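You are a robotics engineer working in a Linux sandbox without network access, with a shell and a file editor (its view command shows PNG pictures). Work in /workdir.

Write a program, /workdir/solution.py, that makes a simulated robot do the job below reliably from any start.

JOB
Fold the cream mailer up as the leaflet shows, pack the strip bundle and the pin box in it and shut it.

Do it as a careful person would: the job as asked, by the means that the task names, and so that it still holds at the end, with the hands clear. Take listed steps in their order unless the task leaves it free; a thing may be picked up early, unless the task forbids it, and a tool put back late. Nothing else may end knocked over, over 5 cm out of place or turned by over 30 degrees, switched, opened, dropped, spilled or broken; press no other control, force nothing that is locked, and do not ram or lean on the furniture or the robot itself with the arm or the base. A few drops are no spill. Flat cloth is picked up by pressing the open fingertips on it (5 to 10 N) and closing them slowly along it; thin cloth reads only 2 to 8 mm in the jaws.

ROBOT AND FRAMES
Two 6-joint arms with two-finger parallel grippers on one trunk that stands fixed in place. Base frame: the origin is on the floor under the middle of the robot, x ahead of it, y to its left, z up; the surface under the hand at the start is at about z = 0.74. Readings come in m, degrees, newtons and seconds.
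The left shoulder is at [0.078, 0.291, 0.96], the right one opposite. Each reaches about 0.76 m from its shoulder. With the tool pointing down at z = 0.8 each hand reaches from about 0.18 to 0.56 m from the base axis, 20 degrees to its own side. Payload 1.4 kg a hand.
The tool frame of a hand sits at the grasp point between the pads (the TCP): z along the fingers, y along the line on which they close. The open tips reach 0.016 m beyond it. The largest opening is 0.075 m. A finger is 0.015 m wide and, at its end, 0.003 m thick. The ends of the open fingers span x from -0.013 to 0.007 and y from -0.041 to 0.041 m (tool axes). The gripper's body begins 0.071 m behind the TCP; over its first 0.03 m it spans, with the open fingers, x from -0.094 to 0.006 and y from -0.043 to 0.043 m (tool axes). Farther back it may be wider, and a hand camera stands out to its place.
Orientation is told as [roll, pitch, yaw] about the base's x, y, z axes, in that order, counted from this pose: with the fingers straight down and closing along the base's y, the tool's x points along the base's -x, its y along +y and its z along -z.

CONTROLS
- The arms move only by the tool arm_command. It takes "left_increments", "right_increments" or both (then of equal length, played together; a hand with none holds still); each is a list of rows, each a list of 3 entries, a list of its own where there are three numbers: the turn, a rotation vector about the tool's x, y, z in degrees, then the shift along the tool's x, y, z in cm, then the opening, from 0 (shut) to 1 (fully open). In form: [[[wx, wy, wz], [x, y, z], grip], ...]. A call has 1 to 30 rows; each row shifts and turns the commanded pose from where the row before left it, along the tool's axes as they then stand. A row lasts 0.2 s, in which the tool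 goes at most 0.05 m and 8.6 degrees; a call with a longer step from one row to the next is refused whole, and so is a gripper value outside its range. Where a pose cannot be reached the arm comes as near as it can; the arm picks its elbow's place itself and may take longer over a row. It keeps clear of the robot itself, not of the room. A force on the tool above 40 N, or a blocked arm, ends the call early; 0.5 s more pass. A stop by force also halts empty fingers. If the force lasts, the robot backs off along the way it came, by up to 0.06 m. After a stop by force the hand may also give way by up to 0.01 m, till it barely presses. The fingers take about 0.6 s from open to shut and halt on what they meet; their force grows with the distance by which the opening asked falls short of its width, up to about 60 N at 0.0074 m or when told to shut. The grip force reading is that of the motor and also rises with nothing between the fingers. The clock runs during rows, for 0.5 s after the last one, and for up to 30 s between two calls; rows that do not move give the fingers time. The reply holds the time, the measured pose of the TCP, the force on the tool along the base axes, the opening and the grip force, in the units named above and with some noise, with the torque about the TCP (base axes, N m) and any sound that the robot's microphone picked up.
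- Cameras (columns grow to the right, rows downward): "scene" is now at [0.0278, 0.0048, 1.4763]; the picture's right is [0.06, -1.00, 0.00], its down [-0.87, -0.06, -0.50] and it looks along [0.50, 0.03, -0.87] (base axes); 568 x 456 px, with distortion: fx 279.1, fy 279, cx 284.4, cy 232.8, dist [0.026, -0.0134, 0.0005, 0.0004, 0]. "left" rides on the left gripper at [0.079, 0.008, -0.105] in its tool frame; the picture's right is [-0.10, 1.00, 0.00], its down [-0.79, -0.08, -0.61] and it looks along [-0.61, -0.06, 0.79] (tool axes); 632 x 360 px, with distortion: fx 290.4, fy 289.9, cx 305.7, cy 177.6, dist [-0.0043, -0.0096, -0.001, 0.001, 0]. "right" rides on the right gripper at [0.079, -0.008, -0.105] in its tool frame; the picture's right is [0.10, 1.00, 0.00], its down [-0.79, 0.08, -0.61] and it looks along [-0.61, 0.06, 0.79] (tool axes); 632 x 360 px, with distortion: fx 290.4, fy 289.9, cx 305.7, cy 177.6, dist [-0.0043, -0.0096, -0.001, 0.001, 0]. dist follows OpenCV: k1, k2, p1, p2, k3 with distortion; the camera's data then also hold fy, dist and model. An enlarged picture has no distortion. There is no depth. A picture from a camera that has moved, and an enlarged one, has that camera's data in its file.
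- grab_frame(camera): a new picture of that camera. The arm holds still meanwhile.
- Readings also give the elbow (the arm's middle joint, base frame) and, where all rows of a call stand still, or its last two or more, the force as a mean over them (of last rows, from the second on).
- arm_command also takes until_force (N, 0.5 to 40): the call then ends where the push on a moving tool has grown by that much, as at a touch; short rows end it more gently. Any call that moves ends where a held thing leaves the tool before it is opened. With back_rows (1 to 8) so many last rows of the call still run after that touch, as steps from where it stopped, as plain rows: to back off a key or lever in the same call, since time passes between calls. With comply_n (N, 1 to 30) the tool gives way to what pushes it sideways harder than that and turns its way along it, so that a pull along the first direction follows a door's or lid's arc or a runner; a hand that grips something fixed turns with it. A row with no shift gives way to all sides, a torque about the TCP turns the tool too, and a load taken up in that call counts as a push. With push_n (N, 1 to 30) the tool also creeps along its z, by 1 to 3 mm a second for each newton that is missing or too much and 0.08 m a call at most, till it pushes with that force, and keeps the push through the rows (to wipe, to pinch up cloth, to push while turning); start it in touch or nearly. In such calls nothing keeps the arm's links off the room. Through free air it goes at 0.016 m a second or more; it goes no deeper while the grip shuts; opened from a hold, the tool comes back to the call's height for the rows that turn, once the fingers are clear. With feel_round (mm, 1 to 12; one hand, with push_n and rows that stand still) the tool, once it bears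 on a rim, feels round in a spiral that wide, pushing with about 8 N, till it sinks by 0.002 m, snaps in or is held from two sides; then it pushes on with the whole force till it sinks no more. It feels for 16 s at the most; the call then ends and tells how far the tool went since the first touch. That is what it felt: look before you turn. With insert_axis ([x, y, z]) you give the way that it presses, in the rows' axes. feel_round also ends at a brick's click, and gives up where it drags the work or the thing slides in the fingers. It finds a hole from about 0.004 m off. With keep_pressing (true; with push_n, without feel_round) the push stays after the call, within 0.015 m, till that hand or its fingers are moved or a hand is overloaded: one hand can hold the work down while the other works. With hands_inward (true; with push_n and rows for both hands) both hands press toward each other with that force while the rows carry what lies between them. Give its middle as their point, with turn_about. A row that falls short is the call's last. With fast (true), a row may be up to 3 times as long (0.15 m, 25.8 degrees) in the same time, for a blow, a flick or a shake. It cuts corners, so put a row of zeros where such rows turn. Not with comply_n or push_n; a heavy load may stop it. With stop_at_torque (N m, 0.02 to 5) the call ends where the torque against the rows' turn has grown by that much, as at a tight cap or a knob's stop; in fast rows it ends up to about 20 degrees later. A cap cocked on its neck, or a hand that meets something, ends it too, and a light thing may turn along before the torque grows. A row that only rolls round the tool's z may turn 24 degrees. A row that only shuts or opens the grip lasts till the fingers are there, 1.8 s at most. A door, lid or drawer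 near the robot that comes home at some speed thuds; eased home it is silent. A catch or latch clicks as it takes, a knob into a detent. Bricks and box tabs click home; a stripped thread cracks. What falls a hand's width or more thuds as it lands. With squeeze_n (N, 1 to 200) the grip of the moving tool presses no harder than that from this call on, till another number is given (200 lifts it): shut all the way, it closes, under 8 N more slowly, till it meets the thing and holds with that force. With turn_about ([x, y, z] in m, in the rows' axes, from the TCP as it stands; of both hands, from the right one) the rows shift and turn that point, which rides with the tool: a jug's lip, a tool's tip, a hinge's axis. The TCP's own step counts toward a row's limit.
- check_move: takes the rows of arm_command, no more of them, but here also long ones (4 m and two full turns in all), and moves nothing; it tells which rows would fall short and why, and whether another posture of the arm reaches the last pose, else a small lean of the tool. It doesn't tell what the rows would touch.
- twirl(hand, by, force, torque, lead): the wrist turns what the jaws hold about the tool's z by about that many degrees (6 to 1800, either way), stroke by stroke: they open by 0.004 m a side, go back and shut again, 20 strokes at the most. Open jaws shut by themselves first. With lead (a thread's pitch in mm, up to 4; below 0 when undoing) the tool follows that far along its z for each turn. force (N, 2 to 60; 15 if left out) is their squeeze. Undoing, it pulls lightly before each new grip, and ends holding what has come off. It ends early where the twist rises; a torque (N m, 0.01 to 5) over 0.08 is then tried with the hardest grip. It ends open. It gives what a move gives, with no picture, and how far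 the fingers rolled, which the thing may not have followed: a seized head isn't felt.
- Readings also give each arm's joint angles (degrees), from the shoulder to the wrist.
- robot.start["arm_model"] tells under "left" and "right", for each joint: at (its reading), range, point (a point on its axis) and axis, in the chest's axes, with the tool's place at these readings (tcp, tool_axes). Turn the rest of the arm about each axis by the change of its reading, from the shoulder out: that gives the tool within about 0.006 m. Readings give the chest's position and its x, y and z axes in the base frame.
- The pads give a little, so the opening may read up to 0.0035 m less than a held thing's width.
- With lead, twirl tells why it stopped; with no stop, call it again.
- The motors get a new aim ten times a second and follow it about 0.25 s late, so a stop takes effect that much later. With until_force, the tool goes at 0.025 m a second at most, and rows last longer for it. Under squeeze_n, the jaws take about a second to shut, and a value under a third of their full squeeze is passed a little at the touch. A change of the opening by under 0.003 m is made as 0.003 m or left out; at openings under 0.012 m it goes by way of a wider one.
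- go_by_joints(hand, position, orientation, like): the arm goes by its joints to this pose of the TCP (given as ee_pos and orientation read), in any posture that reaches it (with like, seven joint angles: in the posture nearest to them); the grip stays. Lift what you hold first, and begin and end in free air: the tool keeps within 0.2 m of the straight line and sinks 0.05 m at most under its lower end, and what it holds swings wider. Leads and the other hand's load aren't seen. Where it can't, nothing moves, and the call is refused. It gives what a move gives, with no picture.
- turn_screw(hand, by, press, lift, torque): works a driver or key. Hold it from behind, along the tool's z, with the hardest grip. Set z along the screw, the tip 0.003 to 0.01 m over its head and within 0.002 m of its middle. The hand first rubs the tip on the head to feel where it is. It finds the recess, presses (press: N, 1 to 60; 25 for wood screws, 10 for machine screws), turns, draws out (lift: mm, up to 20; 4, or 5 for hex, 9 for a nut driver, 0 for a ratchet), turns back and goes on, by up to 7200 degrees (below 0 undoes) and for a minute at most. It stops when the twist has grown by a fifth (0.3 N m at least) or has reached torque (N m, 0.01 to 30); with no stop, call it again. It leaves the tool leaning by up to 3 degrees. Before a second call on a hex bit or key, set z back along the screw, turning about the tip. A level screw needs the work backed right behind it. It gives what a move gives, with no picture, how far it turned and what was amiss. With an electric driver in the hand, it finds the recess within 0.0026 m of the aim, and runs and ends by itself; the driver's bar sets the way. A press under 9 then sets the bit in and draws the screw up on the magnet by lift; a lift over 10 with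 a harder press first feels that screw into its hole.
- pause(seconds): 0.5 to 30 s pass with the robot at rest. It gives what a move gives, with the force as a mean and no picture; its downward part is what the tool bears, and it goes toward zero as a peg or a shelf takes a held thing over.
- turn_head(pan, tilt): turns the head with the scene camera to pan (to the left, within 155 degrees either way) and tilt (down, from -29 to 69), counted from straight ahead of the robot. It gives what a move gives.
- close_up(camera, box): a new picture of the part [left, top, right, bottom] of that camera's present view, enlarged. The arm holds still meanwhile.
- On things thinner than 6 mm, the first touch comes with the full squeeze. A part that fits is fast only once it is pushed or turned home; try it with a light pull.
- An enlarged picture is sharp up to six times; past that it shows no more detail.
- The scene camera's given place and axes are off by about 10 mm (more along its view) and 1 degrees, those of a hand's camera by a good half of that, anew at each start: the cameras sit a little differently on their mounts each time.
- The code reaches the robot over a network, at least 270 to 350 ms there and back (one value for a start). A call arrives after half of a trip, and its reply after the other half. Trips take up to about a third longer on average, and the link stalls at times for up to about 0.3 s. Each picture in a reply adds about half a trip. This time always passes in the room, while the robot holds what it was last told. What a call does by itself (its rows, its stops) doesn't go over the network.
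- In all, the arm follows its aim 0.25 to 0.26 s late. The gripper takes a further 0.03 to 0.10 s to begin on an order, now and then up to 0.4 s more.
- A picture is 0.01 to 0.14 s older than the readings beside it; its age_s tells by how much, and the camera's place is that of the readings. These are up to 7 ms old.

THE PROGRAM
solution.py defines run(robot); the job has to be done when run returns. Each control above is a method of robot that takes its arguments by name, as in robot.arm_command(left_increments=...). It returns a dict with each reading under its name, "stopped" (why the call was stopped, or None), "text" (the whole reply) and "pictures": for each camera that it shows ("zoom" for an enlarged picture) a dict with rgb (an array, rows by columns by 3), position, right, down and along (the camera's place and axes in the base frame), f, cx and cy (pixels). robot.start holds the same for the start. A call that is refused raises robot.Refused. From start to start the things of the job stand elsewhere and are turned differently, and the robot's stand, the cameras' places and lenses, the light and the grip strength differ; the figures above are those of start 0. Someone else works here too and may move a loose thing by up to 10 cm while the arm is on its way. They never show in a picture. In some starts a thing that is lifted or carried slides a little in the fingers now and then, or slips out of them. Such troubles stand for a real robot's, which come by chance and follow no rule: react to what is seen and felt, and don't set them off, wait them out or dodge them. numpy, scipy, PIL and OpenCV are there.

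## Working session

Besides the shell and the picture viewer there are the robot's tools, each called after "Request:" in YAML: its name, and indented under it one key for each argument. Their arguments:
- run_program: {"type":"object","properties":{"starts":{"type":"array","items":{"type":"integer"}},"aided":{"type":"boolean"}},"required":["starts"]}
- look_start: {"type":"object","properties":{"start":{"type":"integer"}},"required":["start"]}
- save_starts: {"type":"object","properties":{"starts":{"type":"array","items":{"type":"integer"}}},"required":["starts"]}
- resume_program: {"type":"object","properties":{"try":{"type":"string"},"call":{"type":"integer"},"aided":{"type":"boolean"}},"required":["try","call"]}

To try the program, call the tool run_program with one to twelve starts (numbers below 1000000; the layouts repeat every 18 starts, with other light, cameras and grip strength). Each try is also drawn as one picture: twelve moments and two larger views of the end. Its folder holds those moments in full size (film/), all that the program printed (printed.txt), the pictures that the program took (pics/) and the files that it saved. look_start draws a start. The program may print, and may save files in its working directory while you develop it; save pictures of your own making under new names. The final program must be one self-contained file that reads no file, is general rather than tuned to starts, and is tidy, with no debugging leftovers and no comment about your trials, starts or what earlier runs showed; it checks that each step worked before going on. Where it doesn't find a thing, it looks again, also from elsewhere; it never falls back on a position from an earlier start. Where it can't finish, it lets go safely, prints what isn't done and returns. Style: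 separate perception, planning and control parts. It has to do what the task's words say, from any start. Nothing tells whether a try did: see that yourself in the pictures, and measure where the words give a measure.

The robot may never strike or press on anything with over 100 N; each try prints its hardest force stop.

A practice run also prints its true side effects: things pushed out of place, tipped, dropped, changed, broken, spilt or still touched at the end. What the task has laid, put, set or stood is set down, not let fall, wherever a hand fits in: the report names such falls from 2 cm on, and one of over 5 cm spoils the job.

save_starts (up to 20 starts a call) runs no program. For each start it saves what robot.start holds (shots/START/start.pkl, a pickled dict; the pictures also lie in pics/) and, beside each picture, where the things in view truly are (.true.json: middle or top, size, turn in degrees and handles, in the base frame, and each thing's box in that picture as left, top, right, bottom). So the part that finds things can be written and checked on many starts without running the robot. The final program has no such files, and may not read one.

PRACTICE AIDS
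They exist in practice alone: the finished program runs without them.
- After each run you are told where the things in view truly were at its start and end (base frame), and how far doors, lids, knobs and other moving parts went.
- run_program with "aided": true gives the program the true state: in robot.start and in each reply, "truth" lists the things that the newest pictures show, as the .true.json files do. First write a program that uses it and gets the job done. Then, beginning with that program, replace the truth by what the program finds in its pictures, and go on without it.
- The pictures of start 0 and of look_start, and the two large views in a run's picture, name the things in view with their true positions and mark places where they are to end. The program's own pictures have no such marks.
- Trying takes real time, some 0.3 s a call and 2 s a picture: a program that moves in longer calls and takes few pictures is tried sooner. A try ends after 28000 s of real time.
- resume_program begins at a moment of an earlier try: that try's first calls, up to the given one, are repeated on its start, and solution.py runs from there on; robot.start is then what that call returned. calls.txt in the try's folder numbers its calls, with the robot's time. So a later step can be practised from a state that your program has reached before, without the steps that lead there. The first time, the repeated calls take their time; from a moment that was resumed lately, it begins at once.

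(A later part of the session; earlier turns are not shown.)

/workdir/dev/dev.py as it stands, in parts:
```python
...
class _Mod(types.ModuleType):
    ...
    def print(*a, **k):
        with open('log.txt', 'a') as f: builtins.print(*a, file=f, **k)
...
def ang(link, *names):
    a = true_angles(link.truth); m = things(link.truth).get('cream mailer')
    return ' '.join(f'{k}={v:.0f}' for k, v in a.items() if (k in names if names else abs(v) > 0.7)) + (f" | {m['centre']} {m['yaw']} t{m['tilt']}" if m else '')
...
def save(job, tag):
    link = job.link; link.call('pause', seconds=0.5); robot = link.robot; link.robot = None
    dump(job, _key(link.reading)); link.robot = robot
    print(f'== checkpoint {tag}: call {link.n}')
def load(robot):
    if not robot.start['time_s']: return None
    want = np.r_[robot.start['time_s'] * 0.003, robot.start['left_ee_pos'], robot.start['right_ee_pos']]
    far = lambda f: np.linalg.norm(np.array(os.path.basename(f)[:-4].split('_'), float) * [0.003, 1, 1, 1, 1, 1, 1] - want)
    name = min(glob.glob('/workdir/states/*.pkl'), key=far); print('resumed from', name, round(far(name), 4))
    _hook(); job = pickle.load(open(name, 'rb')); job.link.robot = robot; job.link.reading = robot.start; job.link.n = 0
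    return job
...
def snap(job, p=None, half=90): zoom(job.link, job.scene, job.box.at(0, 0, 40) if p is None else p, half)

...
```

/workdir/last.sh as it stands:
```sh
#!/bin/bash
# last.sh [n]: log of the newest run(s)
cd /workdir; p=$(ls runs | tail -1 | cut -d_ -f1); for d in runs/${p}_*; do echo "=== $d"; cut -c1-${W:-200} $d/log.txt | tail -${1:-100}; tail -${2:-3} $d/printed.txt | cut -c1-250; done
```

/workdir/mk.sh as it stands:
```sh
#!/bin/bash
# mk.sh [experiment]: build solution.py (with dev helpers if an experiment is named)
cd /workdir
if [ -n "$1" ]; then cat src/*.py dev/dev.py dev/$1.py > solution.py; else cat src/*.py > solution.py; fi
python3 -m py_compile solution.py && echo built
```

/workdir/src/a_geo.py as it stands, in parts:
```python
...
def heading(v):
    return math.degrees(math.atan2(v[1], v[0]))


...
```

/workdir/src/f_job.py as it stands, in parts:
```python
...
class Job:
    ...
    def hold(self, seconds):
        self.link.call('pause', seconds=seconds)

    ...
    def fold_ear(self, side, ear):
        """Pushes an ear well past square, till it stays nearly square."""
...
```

```bash
cd /workdir && cat src/d_steps.py src/e_arm.py
```

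```text
# ================================================================ planning: the folds, in the mailer's frame
FRONT_CREASE, BACK_CREASE = mm(0, -56.5), mm(0, 56.5)


def fingertip(side, width):
    """The tip of one finger (side: +1 or -1 along the tool's y)."""
    return TIP + Y * side * (width / 2 + 0.001)


# Where a flat wall is pinched: the side of the floor it is on, x along its crease (mm), and how far its edge lies from the crease.
WALL_PINCHES = {'front': (-1, -35, 0.0585), 'back': (1, -109, 0.056)}


def wall_pinch(wall, tilt, width, force, asked):
    """One fingertip bears on the board just inside a wall's crease; the other stands beyond the wall's edge."""
    side, x, _ = WALL_PINCHES[wall]
    at = fingertip(-side, width)
    T = tool_at(turn(side * X, tilt) @ tool_axes(-Z, -X), mm(x, side * 50.5, 1.5), at)
    return Stop(T, asked, -(0.2 * side * Y + Z) * force, at)


def front_fork(front, width=0.0, push=np.zeros(3)):
    """The jaws astride the front wall, which stands at an angle."""
    grip = tool_at(turn(Z, -24) @ tool_axes(Y, -X), mm(-50, -80))
    return Stop(swung(-X, front, FRONT_CREASE) @ grip, width, push)


def lid_fork(back, width=0.0, push=np.zeros(3), steeper=0.0, out=0.0):
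    """The jaws astride the lid's left corner, with lid and back wall in line; or drawn out past its edge by some way."""
    R = turn(Z, 22) @ tool_axes(-Y, -X)
    grip = tool_at(turn(X, steeper) @ R, mm(-68, 205) + level(145) * out)
    return Stop(swung(X, back, BACK_CREASE) @ grip, width, push)


def mirrored(stops, side):
    """Stops laid out for the mailer's right side (+1), for either side."""
    flip, swap = np.diag([side, 1, 1, 1.0]), np.diag([1, side, 1, 1.0])
    return [Stop(flip @ stop.T @ swap, stop.width, stop.push * [side, 1, 1], stop.at * [1, side, 1]) for stop in stops]


def from_side(tilt, lean, spin=0):
    """The tool's turn when it comes from the right (tilt) and from the front (lean); spin takes its camera from the front to the right."""
    return turn(Y, tilt) @ turn(X, lean) @ turn(Z, spin) @ tool_axes(-Z, -Y)


def surface(parts, step=0.002):
    """Points along all lines between the corners of convex parts."""
    return np.vstack([np.linspace(a, b, 2 + int(np.linalg.norm(b - a) / step)) for part in parts
                      for i, a in enumerate(part) for b in part[:i]])


FINGERS = surface([hand_parts(0.0)[k] for k in (0, 1, 4, 5)])


def bearing_on(box, panel, R, x, y, gap=0.0):
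    """The shut hand, turned so, with its tip behind a point (mm) of a panel and just touching the panel's outer face."""
    F = box.frames()[panel]
    T = tool_at(R, carried(F, mm(x, y)))
    points = carried(inverse(F) @ T, FINGERS)
    depth = points[in_polygon(points[:, :2], SHAPE.outline[panel]), 2].max()
    return Stop(shifted(T, -F[:3, 2] * (depth + HALF + gap)), 0.0)


# For each ear: where it is pushed (mm on the blank), and the tool's tilt, lean and spin with the ear flat and folded right over.
EARS = {'ear_f': ((127, -80), (25, 22, 70), (44, 10, 70)), 'ear_b': ((124, 78), (50, 18, 0), (50, 36, 0))}


def ear_sweep(ear, wall, start, end):
    """The right front or back ear pushed round from one angle to another, with the way to it and off it."""
    box, (point, first, last) = Mailer(np.eye(4), {PANELS[ear + '+'][0]: wall}), EARS[ear]

    def stop(angle, gap=0.0):
        R = from_side(*(np.interp(angle, (0, 140), ends) for ends in zip(first, last)))
        return bearing_on(box.with_angles({ear + '+': angle}), ear + '+', R, *point, gap)

    return [backed(stop(start, 0.012), 0.05), stop(start, 0.012)], [stop(a) for a in np.linspace(start, end, 2 + int(abs(end - start) / 7))]


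# A side wall's way up and over: the leading fingertip's x, y and z (mm), the tool's tilt, and the opening (mm).
SHOVEL = [(258, -62, 63, 45, 0), (205, -28, 10, 45, 0)]
SIDE_UP = [(196, -24, 30, 48, 0), (182, -18, 52, 52, 0), (164, -12, 74, 52, 0), (142, -12, 90, 50, 0), (120, -12, 99, 50, 0), (99, -12, 102, 50, 8)]
SIDE_OVER = [(80, -12, 99, 50, 28), (66, -12, 91, 48, 48), (56, -12, 80, 38, 53), (51, -12, 66, 26, 52), (50, -12, 52, 18, 50),
             (54, -12, 38, 11, 45), (63, -12, 26, 4, 35), (76, -12, 20, 0, 21)]


def side_stop(x, y, z, tilt, opening):
    width = opening * MM
    return Stop(tool_at(from_side(tilt, 25), mm(x, y, z), TIP + Y * width / 2), width)


def side_pinch(width=0.0, push=np.zeros(3), height=20):
    """The jaws astride the right double wall."""
    return Stop(tool_at(from_side(0, 25), mm(90, -12, height)), width, push)
# ================================================================ control

JOINTS = [0, 1, 3, 4, 5, 6]                                # the readings that belong to real joints
GAIN = np.array([80.0, 80, 80, 10, 10, 10])                # N m per radian of lag
FRICTION = np.array([0.4, 0.85, 0.55, 0.65, 0.55, 0.5])    # degrees by which a joint trails its command
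PLAY = np.array([0.155, 0, 0, 0, 0, 0])                    # degrees by which a link trails its motor


class Chain:
    """An arm's joints as the robot describes them."""

    def __init__(self, model, chest):
        self.zero = np.array(model['at'])[JOINTS]
        self.limits = np.array(model['range'])[JOINTS]
        self.points = np.array(model['point'])[JOINTS] + chest
        self.axes = np.array([unit(model['axis'][j]) for j in JOINTS])
        U, _, V = np.linalg.svd(np.array(model['tool_axes']).T)
        self.tool = pose(U @ V, np.array(model['tcp']) + chest)
        tool, points, axes = self.place(np.array([0, 0, 90, 90, 90, 0.0]))
        wrist = np.r_[points[5, :2], points[4, 2]]
        forearm = points[3] - points[2]
        self.root = np.r_[points[0, :2], points[1, 2]]
        self.wrist = carried(inverse(tool), wrist)
        self.links = [points[1, 0] - points[0, 0], points[2, 2] - points[1, 2], np.linalg.norm(forearm), points[3, 2] - wrist[2]]
        self.crank = math.atan2(forearm[2], forearm[0])
        self.sense = np.sign([axes[0, 2], 1, 1, 1, axes[4, 0], axes[5, 2]])

    def place(self, q):
        """For one posture or an array of them: the tool pose, a point on each joint's axis, and the axes."""
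        T, points, axes = np.broadcast_to(np.eye(4), q.shape[:-1] + (4, 4)), [], []
        for k, (point, axis) in enumerate(zip(self.points, self.axes)):
            points.append(T[..., :3, :3] @ point + T[..., :3, 3])
            axes.append(T[..., :3, :3] @ axis)
            T = T @ swung(axis, q[..., k] - self.zero[k], point)
        return T @ self.tool, np.stack(points, -2), np.stack(axes, -2)

    def solve(self, T, offset):
        """Readings for tool poses (one or an array), and the degrees to spare: below 0 out of reach."""
        R = T[..., :3, :3]
        wrist = T[..., :3, 3] + R @ self.wrist - self.root
        yaw = np.arctan2(wrist[..., 1], wrist[..., 0])
        out = np.stack([np.cos(yaw), np.sin(yaw), 0 * yaw], -1)
        along, aside = np.sum(R[..., 2] * out, -1), np.sum(R[..., 2] * np.cross(Z, out), -1)
        pitch = np.arctan2(along, -R[..., 2, 2])
        normal = out * np.cos(pitch)[..., None] + Z * np.sin(pitch)[..., None]
        roll = np.arctan2(np.sum(R[..., 1] * normal, -1), -np.sum(R[..., 0] * normal, -1))
        r = np.hypot(wrist[..., 0], wrist[..., 1]) - self.links[0] - self.links[3] * np.sin(pitch)
        h = wrist[..., 2] + self.links[3] * np.cos(pitch)
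        upper, fore, d = self.links[1], self.links[2], np.hypot(r, h)
        cosine = (d * d - upper ** 2 - fore ** 2) / (2 * upper * fore)
        bend = np.arccos(np.clip(cosine, -1, 1))
        shoulder = np.arctan2(r, h) - np.arctan2(fore * np.sin(bend), upper + fore * np.cos(bend))
        elbow = bend + self.crank
        q = np.degrees(np.stack([yaw, shoulder, elbow, -pitch - shoulder - elbow, np.arcsin(np.clip(aside, -1, 1)), -roll], -1))
        q = q * self.sense + [0, 0, 0, 180, 90, 0] - offset
        spare = np.minimum(q - self.limits[:, 0], self.limits[:, 1] - q).min(-1)
        return q, np.minimum(spare, (upper + fore - d) / MM - 4)


class Link:
    """The robot, with its latest readings."""

    def __init__(self, robot):
        self.robot, self.reading = robot, robot.start

    def call(self, name, **arguments):
        reply = getattr(self.robot, name)(**arguments)
        if 'left_ee_pos' in reply:
            self.reading = reply
        return reply

    def drive(self, orders, **options):
        """Plays commanded postures and openings ({arm: (postures, openings)}, of equal length) in as few calls as may be."""
        goals = {arm: arm.chain.place(np.clip(postures, *arm.chain.limits.T))[0] for arm, (postures, _) in orders.items()}
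        done, total = 0, len(next(iter(goals.values())))
        while done < total:
            rows, sources = {arm: [] for arm in orders}, []
            for i in range(done, total):
                count = math.ceil(max(max(1, np.linalg.norm(goal[i, :3, 3] - arm.aim[:3, 3]) / 0.048,
                                          angle_between(arm.aim, goal[i]) / 8.3) for arm, goal in goals.items()))
                if len(sources) + count > 30:
                    break
                sources += [i] * count
                for arm, goal in goals.items():
                    arm.width = float(np.clip(orders[arm][1][i], 0, OPEN))
                    for T in [between(arm.aim, goal[i], (k + 1) / count) for k in range(count)]:
                        D, arm.aim = inverse(arm.aim) @ T, T
                        rows[arm].append([np.degrees(turn_vector(D[:3, :3])).tolist(), (100 * D[:3, 3]).tolist(), arm.width / OPEN])
            reply = self.call('arm_command', **{f'{arm.side}_increments': rows[arm] for arm in orders}, **options)
            stopped, done = reply['stopped'] or '', sources[-1] + 1
            if 'left the tool' in stopped:
                row = re.search(r'row (\d+)', stopped)
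                done = sources[int(row.group(1)) - 1] if row else done - 1
                for arm in orders:
                    arm.aim, arm.adrift = arm.chain.place(arm.read('joint angles')[JOINTS])[0], True
            elif stopped or any('out of reach' in key for key in reply):
                for arm in orders:
                    arm.take_up()
                    arm.adrift = True
                raise Trouble(f'the arm was stopped: {stopped or "out of reach"}')


class Arm:
    """One arm, moved in true coordinates: the errors of its readings, its friction and its give are allowed for."""

    def __init__(self, link, side):
        self.link, self.side = link, side
        start = link.reading
        self.chain = Chain(start['arm_model'][side], np.array(start['chest position']))
        self.base = self.chain.points[0] * [1, 1, 0]
        self.offset, self.stand, self.lead = np.zeros(6), np.eye(4), np.zeros(6)
        self.mount = inverse(self.pose()) @ View(start['pictures'][side]).told
        self.width = float(self.read('width'))
        self.adrift = False
        self.take_up()

    def read(self, name):
        return np.array(self.link.reading[f'{self.side}_{name}'])

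    def angles(self):
        return self.read('joint angles')[JOINTS] - PLAY * np.clip(self.lead / FRICTION, -1, 1)

    def pose_at(self, q):
        return self.stand @ self.chain.place(q + self.offset)[0]

    def pose(self):
        return self.pose_at(self.angles())

    def take_up(self):
        """Takes the present posture for what is wanted and commanded."""
        self.lead = np.zeros(6)
        self.wanted = self.angles()
        self.aim = self.chain.place(self.wanted)[0]
        self.last = Stop(self.pose(), self.width)

    def regain(self):
        """After a stop the commanded pose is known only roughly; in free air it is set outright."""
        roll, pitch, yaw = Rotation.from_matrix(self.aim[:3, :3] * [-1, 1, -1]).as_euler('xyz', degrees=True)
        self.link.call('go_by_joints', hand=self.side, position=self.aim[:3, 3].tolist(), orientation=[roll, pitch, yaw],
                       like=self.read('joint angles').tolist())
        self.adrift = False

    def solve(self, T):
        """The readings at which the tool truly has these poses, and the degrees to spare."""
        return self.chain.solve(inverse(self.stand) @ T, self.offset)

    def give(self, q, push, at):
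        """How far each joint has to be commanded past its place for the tool to exert a force."""
        T, points, axes = self.chain.place(q + self.offset)
        return np.degrees(np.cross(axes, carried(T, at) - points) @ push / GAIN)

    def balls(self, postures, width):
        """The hand and the arm in some postures as balls (x, y, z, radius); the hand's come first."""
        T, points, _ = self.chain.place(np.atleast_2d(postures) + self.offset)
        hand = hand_balls(width)
        limbs = [points[:, a] + s * (points[:, b] - points[:, a]) for a, b, count in ((4, 3, 2), (3, 2, 6), (2, 1, 4))
                 for s in np.arange(count) / count]
        centres = np.concatenate([hand[:, :3] @ T[:, :3, :3].transpose(0, 2, 1) + T[:, None, :3, 3], np.stack(limbs, 1)], 1)
        radii = np.r_[hand[:, 3], np.full(len(limbs), 0.045)]
        return np.dstack([carried(self.stand, centres), np.tile(radii, (len(T), 1))])

    def commands(self, postures, extras=0):
        """What to command for a run of postures: each is led by the joints' friction."""
        commands = []
        for q in postures:
            self.lead = np.clip(self.lead + 4 * (q - self.wanted), -FRICTION, FRICTION)
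            self.wanted = q
            commands.append(q + self.lead)
        return np.array(commands) + extras

    def orders(self, stops):
        """The commands and openings for some stops."""
        postures, spare = self.solve(np.array([stop.T for stop in stops]))
        if spare.min() < 0:
            raise Trouble(f'the {self.side} arm does not reach')
        gives = np.array([self.give(q, stop.push, stop.at) for q, stop in zip(postures, stops)])
        self.last = stops[-1]
        return self.commands(postures, gives), [stop.width for stop in stops]

    def follow(self, stops, **options):
        """Runs through stops, one to a row."""
        self.link.drive({self: self.orders(stops)}, **options)

    def swing(self, postures, width):
        """Goes through postures by the joints."""
        way = [self.wanted]
        for q in postures:
            a, far = way[-1], np.linalg.norm(self.pose_at(q)[:3, 3] - self.pose_at(way[-1])[:3, 3])
            count = math.ceil(max(1, far / 0.036, np.abs(q - a).max() / 7))
            way += [a + s * (q - a) for s in np.r_[np.arange(1, count), count - 0.3, count] / count]
        self.last = Stop(self.pose_at(way[-1]), width)
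        self.link.drive({self: (self.commands(way[1:]), [width] * len(way[1:]))})

    def settle(self, within=1.0 * MM):
        """Nudges the joints that friction has left short, till the fingertips are where they are wanted."""
        for _ in range(4):
            miss = untwist(self.pose_at(self.wanted), self.pose(), carried(self.pose(), TIP))
            if np.linalg.norm(miss[3:]) < within and np.linalg.norm(miss[:3]) < 15 * within:
                break
            short = self.wanted - self.angles()
            same_way = short * self.lead > 0
            nudged = np.where(same_way, self.lead + short, np.sign(short) * FRICTION * 0.9)
            self.lead = np.where(np.abs(short) > 0.12, nudged, self.lead)
            self.link.drive({self: ([self.wanted + self.lead], [self.width])})

    def calibrate(self, sightings):
        """Fits the joints' offsets and the arm's stand to pairs of readings and true camera poses."""
        def apply(x):
            self.offset, self.stand = 3 * x[:6], twist(x[6:] * spread((0.3, 0.3, 1), (12, 6, 4)), self.base + Z)

        def misfit(x):
            apply(x)
            misses = [untwist(T, self.pose_at(q) @ self.mount, carried(self.pose_at(q), TIP)) for q, T in sightings]
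            return np.r_[(np.array(misses) / spread(0.25, 0.8)).ravel(), x]

        apply(least_squares(misfit, np.zeros(12), loss='soft_l1', f_scale=3).x)

    def look(self):
        """A picture from the hand's camera, placed by the calibration, with the hand itself masked."""
        view = View(self.link.call('grab_frame', camera=self.side)['pictures'][self.side])
        view.q = self.angles()
        tool = self.pose()
        view.T = tool @ self.mount
        for part in hand_parts(float(self.read('width')))[:9]:
            view.hide(carried(tool, part))
        return view
```

```bash
cd /workdir && cat src/f_job.py dev/dev.py dev/e14.py
```

```text
# ================================================================ the job

# Where a hand looks from for its calibration: tilt aside, tilt outward, roll (degrees), distance (m).
CALIBRATION_LOOKS = [(0, 10, 0, 0.25), (35, 10, 70, 0.23), (30, 30, -60, 0.22), (-35, 10, -80, 0.23), (-30, 30, 60, 0.22), (0, 35, 0, 0.2)]


class Job:
    def __init__(self, robot):
        self.link = Link(robot)
        self.left, self.right = Arm(self.link, 'left'), Arm(self.link, 'right')
        self.box = None
        self.things = {}

    # ------------------------------------------------------------ moving and looking

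    def other(self, arm):
        return self.right if arm is self.left else self.left

    def picture(self, arm):
        """A hand camera's picture, with the other arm masked."""
        view, other = arm.look(), self.other(arm)
        view.hide_balls(other.balls(other.angles(), other.width)[0])
        return view

    def hold(self, seconds):
        self.link.call('pause', seconds=seconds)

    def room(self, arm):
        other = self.other(arm)
        return Room(np.vstack([self.box.cloud(), *self.things.values()]), other.balls(other.wanted, other.width)[0])

    def go(self, arm, stop):
        """Takes a hand to a stop (base frame) by a free way."""
        q, spare = arm.solve(stop.T)
        if spare < 0:
            raise Trouble(f'the {arm.side} arm does not reach')
        way = self.room(arm).route(arm, q, max(stop.width, arm.width))
        arm.swing(way, stop.width)
        if arm.adrift:
            arm.regain()

    def approach(self, arm, stop):
        """Takes a hand to a stop given in the mailer's frame."""
        self.go(arm, placed(self.box.T, [stop])[0])

    def play(self, arm, stops, **options):
        """Runs through stops given in the mailer's frame; a single one is gone to in a straight line."""
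        stops = placed(self.box.T, stops)
        arm.follow(line(arm.last, stops[0], 0.008, 4) + stops[1:], **options)

    def together(self, ways):
        """Takes both hands through their stops ({arm: stops}, equally many, in the base frame) in step."""
        rows = {arm: [] for arm in ways}
        for legs in zip(*[zip([arm.last] + stops, stops) for arm, stops in ways.items()]):
            count = max(len(line(a, b, 0.012, 4)) for a, b in legs)
            for arm, (a, b) in zip(ways, legs):
                rows[arm] += line(a, b, least=count)
        self.link.drive({arm: arm.orders(stops) for arm, stops in rows.items()})

    def look(self, arm, ranges=None, doubt=(1, 3)):
        """Brings the mailer's place, and the creases with a range of angles given, up to date from a hand's camera."""
        views, ranges = [self.picture(arm)], ranges or {}
        box_spread = spread((0.2, 0.2, doubt[0]), (doubt[1], doubt[1], 1))
        rough = fit_mailer(self.box, views, box_spread, {name: (high - low) / 2 for name, (low, high) in ranges.items()})
        self.box = fit_mailer(search_folds(rough, views, ranges), views, box_spread, dict.fromkeys(ranges, 2), (4, 3, 2, 2))
        return views[0]

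    def calibrate(self, arm, target):
        """Learns an arm's errors from its camera's pictures of the mailer."""
        rng, sightings = np.random.default_rng(1), []
        out = unit((target - arm.base) * [1, 1, 0])
        across = np.cross(Z, out)
        for aside, outward, roll, distance in CALIBRATION_LOOKS:
            room = self.room(arm)
            for share, farther in ((1, 0), (0.8, 0), (1, 0.05), (0.6, 0), (0.8, 0.1), (0.4, 0.05), (0.6, 0.15)):
                R = turn(out, aside * share) @ turn(across, -outward * share - 100 * farther) @ turn(Z, roll * share) @ tool_axes(-Z, -out)
                T = tool_at(R, target - R @ arm.mount[:3, 2] * (distance + farther), arm.mount[:3, 3])
                T[2, 3] = max(T[2, 3], TABLE + 0.08)
                q, spare = arm.solve(T)
                if spare > 6 and room.gaps(arm, q, OPEN)[0] > 0.03:
                    break
            else:
                continue
            self.go(arm, Stop(T, OPEN))
            if not sightings:
                picture = self.link.call('grab_frame', camera=arm.side)['pictures'][arm.side]
                mount = fit_mount(View(picture), arm.mount, float(arm.read('width')))
                arm.mount = arm.mount if mount is None else mount
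            view = self.picture(arm)
            told, rough = view.T.copy(), len(sightings) < 2
            view.spread = spread(4, 15) if rough else spread(1.5, 6)
            for attempt in range(8):
                view.T = twist(rng.normal(size=6) * spread(2.5, 4) * (attempt > 0), told[:3, 3]) @ told
                fit = fit_mailer(self.box, [view], np.full(6, 1e-6), {}, (40, 30, 20, 14, 10, 6, 4, 3, 2, 2)[0 if rough else 2:])
                matched, sought = fit.support[0]
                if matched > max(30, 0.7 * sought):
                    sightings.append((view.q, view.T))
                    arm.calibrate(sightings)
                    break
        if len(sightings) < 3:
            raise Trouble(f'the {arm.side} camera does not make out the mailer')

    # ------------------------------------------------------------ front and back walls

    def raise_wall(self, wall, enough):
        """Pinches a wall between its edge and the floor and swings it up, till it stays up far enough."""
        arm, span = self.left, WALL_PINCHES[wall][2] + 0.005
        wide = span + (0.008 if wall == 'front' else 0.0055)
        for _ in range(7):
            self.approach(arm, moved(wall_pinch(wall, -3 if wall == 'front' else max(-3, self.box.angles[wall] - 10), wide, 0, wide), Z * 0.055))
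            self.look(arm, {wall: (0, 70)})
            rest = self.box.angles[wall]
            if rest > enough:
                return
            start = -3 if wall == 'front' else max(-3, rest - 10)
            top, width = min(58, 88 - rest + start), span * math.cos(math.radians(rest - start))
            pinch = lambda tilt, force, opening, asked=None: wall_pinch(wall, tilt, opening, force, asked or opening)
            self.play(arm, [moved(pinch(start, 0, wide), Z * h) for h in (0.045, 0.035, 0.025, 0.017, 0.01, 0.005)] + [pinch(start, force, wide) for force in (0, 7, 14, 20, 20)])
            self.play(arm, [pinch(start, 20, w, width - 0.012) for w in np.linspace(wide - 0.002, width, 5)], squeeze_n=14)
            self.play(arm, [pinch(tilt, 20, width, width - 0.012) for tilt in np.linspace(start, top, 20)])
            self.hold(3)
            self.box.angles[wall] = rest = springs_back_to(top + rest - start)
            end = -3 if wall == 'front' else rest - 10
            back = [pinch(top + s * (end - top), 15, width + s * (wide - width)) for s in np.linspace(0, 1, 9)]
            self.play(arm, back + through([moved(back[-1], Z * 0.002), backed(back[-1], 0.05)]), squeeze_n=200)
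        raise Trouble(f'the {wall} wall does not come up')

    def fold_back(self):
        """Grips the raised lid and swings the back wall well past upright, so that it stays upright."""
        arm, rest = self.left, self.box.angles['back']
        start = max(rest, 48)
        astride = lambda out: moved(lid_fork(rest, 0.055, steeper=start - rest, out=out), -Z * 0.0004 * (start - rest))
        self.approach(arm, astride(0.055))
        self.look(arm, {'back': (rest - 8, rest + 8)})
        rest = self.box.angles['back']
        self.play(arm, through([astride(0.055), astride(0)], 0.012))
        self.play(arm, through([astride(0), lid_fork(start)], 0.008) + [lid_fork(start)] * 3)
        self.play(arm, [lid_fork(back, push=-Z * np.interp(back, (80, 120), (2.5, 4))) for back in np.linspace(start, 142, 28)])
        self.hold(8)
        self.play(arm, [lid_fork(back, push=-Z) for back in np.linspace(142, 78, 16)] + [lid_fork(78, w) for w in (0.01, 0.03, 0.055, 0.055)])
        self.play(arm, through([lid_fork(78, 0.055), lid_fork(78, 0.055, out=0.06)], 0.012))
        self.box.angles['back'] = 77

    def take_front(self, arm):
        """Grips the raised front wall and stands it upright."""
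        self.approach(arm, backed(front_fork(self.box.angles['front'], 0.03), 0.07))
        self.look(arm, {'front': (35, 95)})
        rest = self.box.angles['front']
        self.play(arm, through([backed(front_fork(rest, 0.03), 0.06), front_fork(rest, 0.03)], 0.01) + [front_fork(rest, w) for w in (0.02, 0.01, 0, 0, 0)])
        self.play(arm, [front_fork(angle, push=-4 * Z) for angle in np.linspace(rest, 90, 8)])
        self.box.angles['front'] = 90

    def carry(self, arm, T):
        """Slides the mailer, which a hand holds, to a new place."""
        held = inverse(self.box.T) @ arm.last.T
        count = math.ceil(max(2, np.linalg.norm(T[:3, 3] - self.box.T[:3, 3]) / 0.012, angle_between(T, self.box.T) / 4))
        arm.follow([Stop(between(self.box.T, T, s) @ held, arm.width) for s in np.linspace(0, 1, count + 1)])
        self.box.T = T.copy()

    def leave_front(self, arm, rest):
        self.play(arm, [front_fork(angle) for angle in np.linspace(90, rest, 6)] + [front_fork(rest, w) for w in (0.01, 0.02, 0.03, 0.03)]
                  + line(front_fork(rest, 0.03), backed(front_fork(rest, 0.03), 0.06)))
        self.box.angles['front'] = rest


    # ------------------------------------------------------------ ears and side walls

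    def press(self, arm, force):
        """The hand that holds the mailer presses it on the table."""
        arm.follow(line(arm.last, arm.last._replace(push=-force * Z), least=3))

    def fold_ear(self, side, ear):
        """Pushes an ear well past square, till it stays nearly square."""
        arm, name, top = self.right if side > 0 else self.left, ear + '+-'[side < 0], 140
        wall = PANELS[name][0]
        sweep = lambda start, end: [mirrored(stops, side) for stops in ear_sweep(ear, self.box.angles[wall], start, end)]
        self.approach(arm, sweep(self.box.angles[name], top)[0][0])
        for _ in range(3):
            self.look(arm, {name: (-5, 110), 'back': (self.box.angles['back'] - 5, self.box.angles['back'] + 5)})
            if self.box.angles[name] > 72:
                return
            way, stops = sweep(self.box.angles[name], top)
            self.play(arm, through(way, 0.012) + stops)
            self.hold(5)
            self.box.angles[name] = rest = springs_back_to(top)
            self.play(arm, sweep(top, rest - 10)[1] + through(sweep(rest - 10, top)[0][::-1], 0.012))
            top += 8
        raise Trouble(f'the ear {name} does not stay in')

    def roll_side(self, side, lifted):
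        arm = self.right if side > 0 else self.left
        holder, course = self.other(arm), lambda rows: mirrored([side_stop(*row) for row in rows], side)
        held = holder.last
        self.approach(arm, course(SHOVEL)[0])
        holder.follow(line(held, Stop(lifted @ held.T, 0.0), 0.008, 2))
        self.look_up(arm)
        self.play(arm, through(course(SHOVEL), 0.01))
        self.look_up(arm)
        self.together({arm: placed(self.box.T, course(SIDE_UP[:2])), holder: [Stop(between(held.T, holder.last.T, 0.8), 0.0), held]})
        self.look_up(arm)
        rows = SIDE_UP[1:] + SIDE_OVER
        for k in range(0, len(rows) - 1, 2):
            self.play(arm, through(course(rows[k:k + 3]), 0.008, 4))
            self.look_up(arm)
        self.play(arm, mirrored([side_pinch(w) for w in (0.015, 0.008, 0, 0, 0)], side))
        self.look_up(arm)

    def look_up(self, arm):
        self.other(arm).look()
        show(arm, 'seen')
# ---- development helpers
import pickle, os, glob, sys, types, builtins, traceback
class _Mod(types.ModuleType):
    def __getattr__(self, k):
        try: return globals()[k]
        except KeyError: raise AttributeError(k)
def _hook():
    sys.modules['<run_path>'] = _Mod('<run_path>')
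if __name__ == '<run_path>':
    def print(*a, **k):
        with open('log.txt', 'a') as f: builtins.print(*a, file=f, **k)
else: _hook()
def dump(x, name): _hook(); pickle.dump(x, open(name, 'wb'))
np.set_printoptions(precision=2, suppress=True, linewidth=200)
TRUE = {'front': 'front wall', 'back': 'back wall', 'lid': 'lid', 'tuck': 'tuck flap'}
for _t, _w in (('+', 'right'), ('-', 'left')):
    TRUE.update({'ear_f' + _t: _w + ' front ear', 'ear_b' + _t: _w + ' back ear', 'outer' + _t: _w + ' outer wall', 'top' + _t: _w + ' wall top', 'inner' + _t: _w + ' inner wall', 'wing' + _t: _w + ' lid wing'})
def things(reply): return {t['name'].replace('cream mailer ', ''): t for t in reply.get('truth', [])}
def true_angles(reply):
    t = things(reply); return {k: t[n]['now'] for k, n in TRUE.items() if n in t}
def true_pose(reply):
    m = things(reply)['cream mailer']; return pose(turn(Z, m['yaw']), np.r_[m['centre'][:2], 0.7415])
def overlay(mailer, view, scale=1):
    im = cv2.resize(view.rgb, None, fx=scale, fy=scale, interpolation=cv2.INTER_CUBIC).copy()
    im[cv2.resize(view.hidden.astype(np.uint8), None, fx=scale, fy=scale) > 0, 2] = 90
    P, uv, n, owner = edge_points(mailer, view)[:4]
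    if len(P):
        offset, ok = find_edges(view, view.light, uv, n, 2)
        for p, good in zip((uv + 0.5) * scale - 0.5, ok & (np.abs(offset) < 1.2)):
            cv2.circle(im, tuple(np.rint(p * 8).astype(int)), 10, (0, 200, 0) if good else (255, 0, 0), -1, cv2.LINE_AA, 3)
    return im
_call = Link.call
def _logged(self, name, **kw):
    r = _call(self, name, **kw); self.n = getattr(self, 'n', 0) + 1
    if 'truth' in r: self.truth = r
    for l in r['text'].split('\n'):
        k = l.split(':')[0]
        if name in ('arm_command', 'pause', 'go_by_joints') and not any(k.endswith(e) for e in ('time_s', 'ee_pos', 'orientation', 'wrist_force', 'mean force', 'torque', 'width', 'gripper_force', 'joint angles', 'elbow', 'z of', 'chest position', 'chest axes', 'tilt', 'pressing with')): print('   #', self.n, l[:250])
    return r
Link.call = _logged
def ang(link, *names):
    a = true_angles(link.truth); m = things(link.truth).get('cream mailer')
    return ' '.join(f'{k}={v:.0f}' for k, v in a.items() if (k in names if names else abs(v) > 0.7)) + (f" | {m['centre']} {m['yaw']} t{m['tilt']}" if m else '')
def show(arm, tag=''):
    d = untwist(arm.pose(), arm.pose_at(arm.wanted), carried(arm.pose(), TIP))
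    print(f'{arm.link.n:3d} {tag:10s} miss', (d[3:] * 1000).round(1), np.degrees(d[:3]).round(1), 'F', arm.read('wrist_force'), 'w', arm.read('width'), 'g', arm.read('gripper_force'), ang(arm.link))
def zoom(link, scene, p, half=60):
    u, v = scene.project(np.asarray(p))
    return link.call('close_up', camera='scene', box=[int(max(0, u - half)), int(max(0, v - half * 0.8)), int(u + half), int(v + half * 0.8)])
def _key(r): return '/workdir/states/%.1f_%s.pkl' % (r['time_s'], '_'.join('%.4f' % x for x in list(r['left_ee_pos']) + list(r['right_ee_pos'])))
def save(job, tag):
    link = job.link; link.call('pause', seconds=0.5); robot = link.robot; link.robot = None
    dump(job, _key(link.reading)); link.robot = robot
    print(f'== checkpoint {tag}: call {link.n}')
def load(robot):
    if not robot.start['time_s']: return None
    want = np.r_[robot.start['time_s'] * 0.003, robot.start['left_ee_pos'], robot.start['right_ee_pos']]
    far = lambda f: np.linalg.norm(np.array(os.path.basename(f)[:-4].split('_'), float) * [0.003, 1, 1, 1, 1, 1, 1] - want)
    name = min(glob.glob('/workdir/states/*.pkl'), key=far); print('resumed from', name, round(far(name), 4))
    _hook(); job = pickle.load(open(name, 'rb')); job.link.robot = robot; job.link.reading = robot.start; job.link.n = 0
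    return job
P = mm
VERBOSE = [True]
_play = Job.play
def _shown(self, arm, stops, **kw):
    _play(self, arm, stops, **kw)
    if VERBOSE[0]: show(arm, arm.side[0] + str(sys._getframe(1).f_lineno))
Job.play = _shown
_look = Job.look
def _looked(self, arm, free=None, *a, **k):
    m = self.box; v = _look(self, arm, free, *a, **k); r = self.box; t = true_angles(self.link.truth) if hasattr(self.link, 'truth') else {}
    print(f'    look {arm.side[0]}', r.support, (untwist(r.T, m.T, m.T[:3, 3]) / spread(1, 1))[2:], ' '.join(f'{n}={r.angles[n]:.0f}({t.get(n, np.nan):.0f})' for n in free or {}))
    cv2.imwrite(f'look_{self.link.n:03d}.png', overlay(r, v)[..., ::-1]); return v
Job.look = _looked
def cheat(job):
    """perception stub from the truth"""
    r = job.link.reading; job.box = Mailer(true_pose(r)); t = things(r)
    job.scene = View(r['pictures']['scene'])
    c = (np.array(t['strip bundle']['centre']) + t['pin box']['centre']) / 2
    g = fill(np.array([(-.1, -.1), (.1, -.1), (.1, .1), (-.1, .1)]), .015)
    job.things['tray'] = np.c_[g + c[:2], np.full(len(g), .765)]
    job.things['leaflet'] = np.array([(.70, y, z) for y in np.arange(-.15, .45, .02) for z in np.arange(.74, 1.05, .02)])
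def snap(job, p=None, half=90): zoom(job.link, job.scene, job.box.at(0, 0, 40) if p is None else p, half)

def fix(job):
    """dev: take the mailer's state from the truth"""
    t = job.link.truth; z = job.box.T[2, 3]; job.box.T = true_pose(t); job.box.T[2, 3] = z; job.box.angles.update(true_angles(t))
def spot(job, x, y, yaw): return pose(turn(Z, yaw), [x, y, job.box.T[2, 3]])
def run(robot):
    job=load(robot); L,R,link=job.left,job.right,job.link
    L.adrift=R.adrift=False
    # from the flat checkpoint
    job.raise_wall('front',44); job.take_front(L); job.carry(L,spot(job,.42,.2,-12)); job.leave_front(L,55)
    job.raise_wall('back',22); job.fold_back()
    job.take_front(L); job.carry(L,spot(job,.37,.25,-75)); job.press(L,10)
    save(job,'anchored')
    job.calibrate(R,job.box.at(130,0,0)); print(R.offset,untwist(R.stand,np.eye(4),R.base)/spread(1,1))
    save(job,'right')
```

```bash
cd /workdir && cat > dev/e15.py <<'E'
def run(robot):
    job=load(robot); L,R,link=job.left,job.right,job.link
    job.hold(0.5)
    print('model', job.box.T[:3,3]*1000, heading(job.box.T[:3,0]), ang(link))
    try:
        job.fold_ear(1,'ear_f'); snap(job)
        save(job,'earf')
        job.fold_ear(1,'ear_b'); snap(job)
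        save(job,'earb')
    except Trouble as e:
        print('TROUBLE', e); traceback.print_exc(file=open('log.txt','a')); snap(job)
E
./mk.sh e15
```

```text
built
```

Request:
resume_program:
  try: "036_start12"
  call: 95
  aided: true

```text
start 12: the program ran to its end; ended at 296 s after 17 calls; force stops 0; side effects: kit box front is still touched; picture: runs/037_start12/film.png
truly, at the start (base frame, m): cream mailer middle [0.396, 0.21, 0.741], turned 9.0 degrees; strip bundle middle [0.318, -0.092, 0.756], turned 101.0 degrees; cream mailer inside top [0.396, 0.214, 0.743], turned 9.0 degrees; pin box middle [0.406, -0.074, 0.756], turned 94.0 degrees; cream mailer left back ear middle [0.27, 0.276, 0.741], turned to 0.0 degrees (shut 90.0, open 0.0); cream mailer left outer wall middle [0.275, 0.191, 0.741], turned to -0.0 degrees (shut 90.0, open 0.0); cream mailer back wall middle [0.383, 0.295, 0.741], turned to -0.0 degrees (shut 90.0, open 0.0); cream mailer left wall top middle [0.242, 0.186, 0.741], turned to 0.0 degrees (shut 90.0, open 0.0); cream mailer left lid wing middle [0.267, 0.363, 0.741], turned to 0.0 degrees (shut 90.0, open 0.0); cream mailer left inner wall middle [0.21, 0.181, 0.741], turned to 0.0 degrees (shut 90.0, open 0.0); cream mailer lid middle [0.37, 0.378, 0.741], turned to -0.0 degrees (shut 90.0, open 0.0); cream mailer left front ear middle [0.296, 0.108, 0.741], turned to -0.0 degrees (shut 90.0, open 0.0); cream mailer front wall middle [0.41, 0.125, 0.741], turned to 0.0 degrees (shut 90.0, open 0.0); cream mailer right back ear middle [0.496, 0.311, 0.741], turned to 0.0 degrees (shut 90.0, open 0.0); cream mailer tuck flap middle [0.357, 0.458, 0.741], turned to -0.0 degrees (shut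 90.0, open 0.0); cream mailer right lid wing middle [0.472, 0.395, 0.741], turned to 0.0 degrees (shut 90.0, open 0.0)
truly, at the end (base frame, m): cream mailer middle [0.367, 0.25, 0.741], turned -75.0 degrees; strip bundle middle [0.318, -0.092, 0.756], turned 101.0 degrees; cream mailer inside top [0.371, 0.251, 0.743], turned -75.0 degrees; pin box middle [0.406, -0.074, 0.756], turned 94.0 degrees; cream mailer front wall middle [0.313, 0.236, 0.771], turned to 90.4 degrees (shut 90.0, open 0.0); cream mailer left front ear middle [0.284, 0.347, 0.77], turned to 0.0 degrees (shut 90.0, open 0.0); cream mailer right wall top middle [0.406, 0.099, 0.742], turned to 0.0 degrees (shut 90.0, open 0.0); cream mailer right inner wall middle [0.415, 0.068, 0.742], turned to 0.0 degrees (shut 90.0, open 0.0); cream mailer right outer wall middle [0.398, 0.131, 0.742], turned to 0.4 degrees (shut 90.0, open 0.0); cream mailer right back ear middle [0.434, 0.169, 0.777], turned to 77.0 degrees (shut 90.0, open 0.0); cream mailer right front ear middle [0.36, 0.149, 0.77], turned to 75.5 degrees (shut 90.0, open 0.0); cream mailer left outer wall middle [0.336, 0.369, 0.742], turned to 0.4 degrees (shut 90.0, open 0.0); cream mailer left wall top middle [0.328, 0.401, 0.742], turned to 0.9 degrees (shut 90.0, open 0.0); cream mailer right lid wing middle [0.488, 0.174, 0.848], turned to 0.2 degrees (shut 90.0, open 0.0); cream mailer left back ear middle [0.402, 0.378, 0.768], turned to 2.6 degrees (shut 90.0, open 0.0); cream mailer back wall middle [0.432, 0.267, 0.769], turned to 68.4 degrees (shut 90.0, open 0.0)
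truly, parts that move: cream mailer left back ear turns from 90 (shut) to 0 (open) degrees: 0 at the start, -1.8 to 18.2 on the way, 2.6 at the end; cream mailer left outer wall turns from 90 (shut) to 0 (open) degrees: -0 at the start, -0 to 1.2 on the way, 0.4 at the end; cream mailer back wall turns from 90 (shut) to 0 (open) degrees: -0 at the start, -0 to 136.1 on the way, 68.4 at the end; cream mailer left wall top turns from 90 (shut) to 0 (open) degrees: 0 at the start, 0 to 1.2 on the way, 0.9 at the end; cream mailer left lid wing turns from 90 (shut) to 0 (open) degrees: 0 at the start, -0.3 to 0 on the way, -0.3 at the end; cream mailer left inner wall turns from 90 (shut) to 0 (open) degrees: 0 at the start, -0.1 to 0 on the way, -0.1 at the end; cream mailer lid turns from 90 (shut) to 0 (open) degrees: -0 at the start, -0.9 to 7.7 on the way, 0.5 at the end; cream mailer left front ear turns from 90 (shut) to 0 (open) degrees: -0 at the start, -0 to -0 on the way, 0 at the end
```

```bash
cd /workdir && W=260 ./last.sh; ls runs/037_start12 runs/037_start12/pics
```

```text
=== runs/037_start12
resumed from /workdir/states/248.1_0.2962_0.2934_0.7778_0.3356_0.0323_0.8293.pkl 0.0004
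model [370.   250.   740.75] -75.0 front=90 back=75 ear_b-=3 top-=1 | [0.367, 0.249, 0.741] -76.0 t0
    look r [(110, 154)] [-0.02 -1.14  0.86 -0.26] ear_f+=1(-0) back=76(75)
  4 r1071      miss [ 3.3 -4.3 -2.7] [-0.8 -0.3 -0.8] F [-2.  -3.1  2.5] w 0.0 g 39.1 front=90 back=75 ear_f+=130 ear_b+=-1 ear_b-=3 top-=1 | [0.367, 0.25, 0.741] -75.0 t0
  6 r1074      miss [-2.3 -0.4 -2.5] [-0.3  0.3  0.1] F [ 3.8  5.5 -1.5] w 0.0 g 39.1 front=90 back=75 ear_f+=76 ear_b+=-1 ear_b-=3 top-=1 | [0.367, 0.25, 0.741] -75.0 t0
    look r [(94, 130)] [ 0.2   1.11 -0.    1.29] ear_f+=78(76) back=76(75)
== checkpoint earf: call 9
    look r [(96, 115)] [ 0.34  0.74  1.45 -1.56] ear_b+=-1(-1) back=75(75)
 12 r1071      miss [-2.1 -4.3 -5.5] [-0.9  1.1 -0.2] F [-2.8 -5.3  2.8] w 0.0 g 38.9 front=90 back=68 ear_f+=76 ear_b+=131 top-=1 | [0.367, 0.25, 0.741] -75.0 t0
 14 r1074      miss [-1.4  0.5 -2.2] [ 0.2 -0.1  0.2] F [ 2.9  2.9 -2.8] w 0.0 g 39.9 front=90 back=68 ear_f+=76 ear_b+=77 ear_b-=3 top-=1 | [0.367, 0.25, 0.741] -75.0 t0
    look r [(145, 194)] [-0.11 -0.3   0.03  1.75] ear_b+=77(77) back=69(68)
== checkpoint earb: call 17
runs/037_start12:
calls.txt
film
film.png
log.txt
look_003.png
look_007.png
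look_011.png
look_015.png
pics
printed.txt
solution.py

runs/037_start12/pics:
130_right.json
130_right.png
135_right.json
135_right.png
136_zoom.json
136_zoom.png
139_right.json
139_right.png
144_right.json
144_right.png
145_zoom.json
145_zoom.png
```

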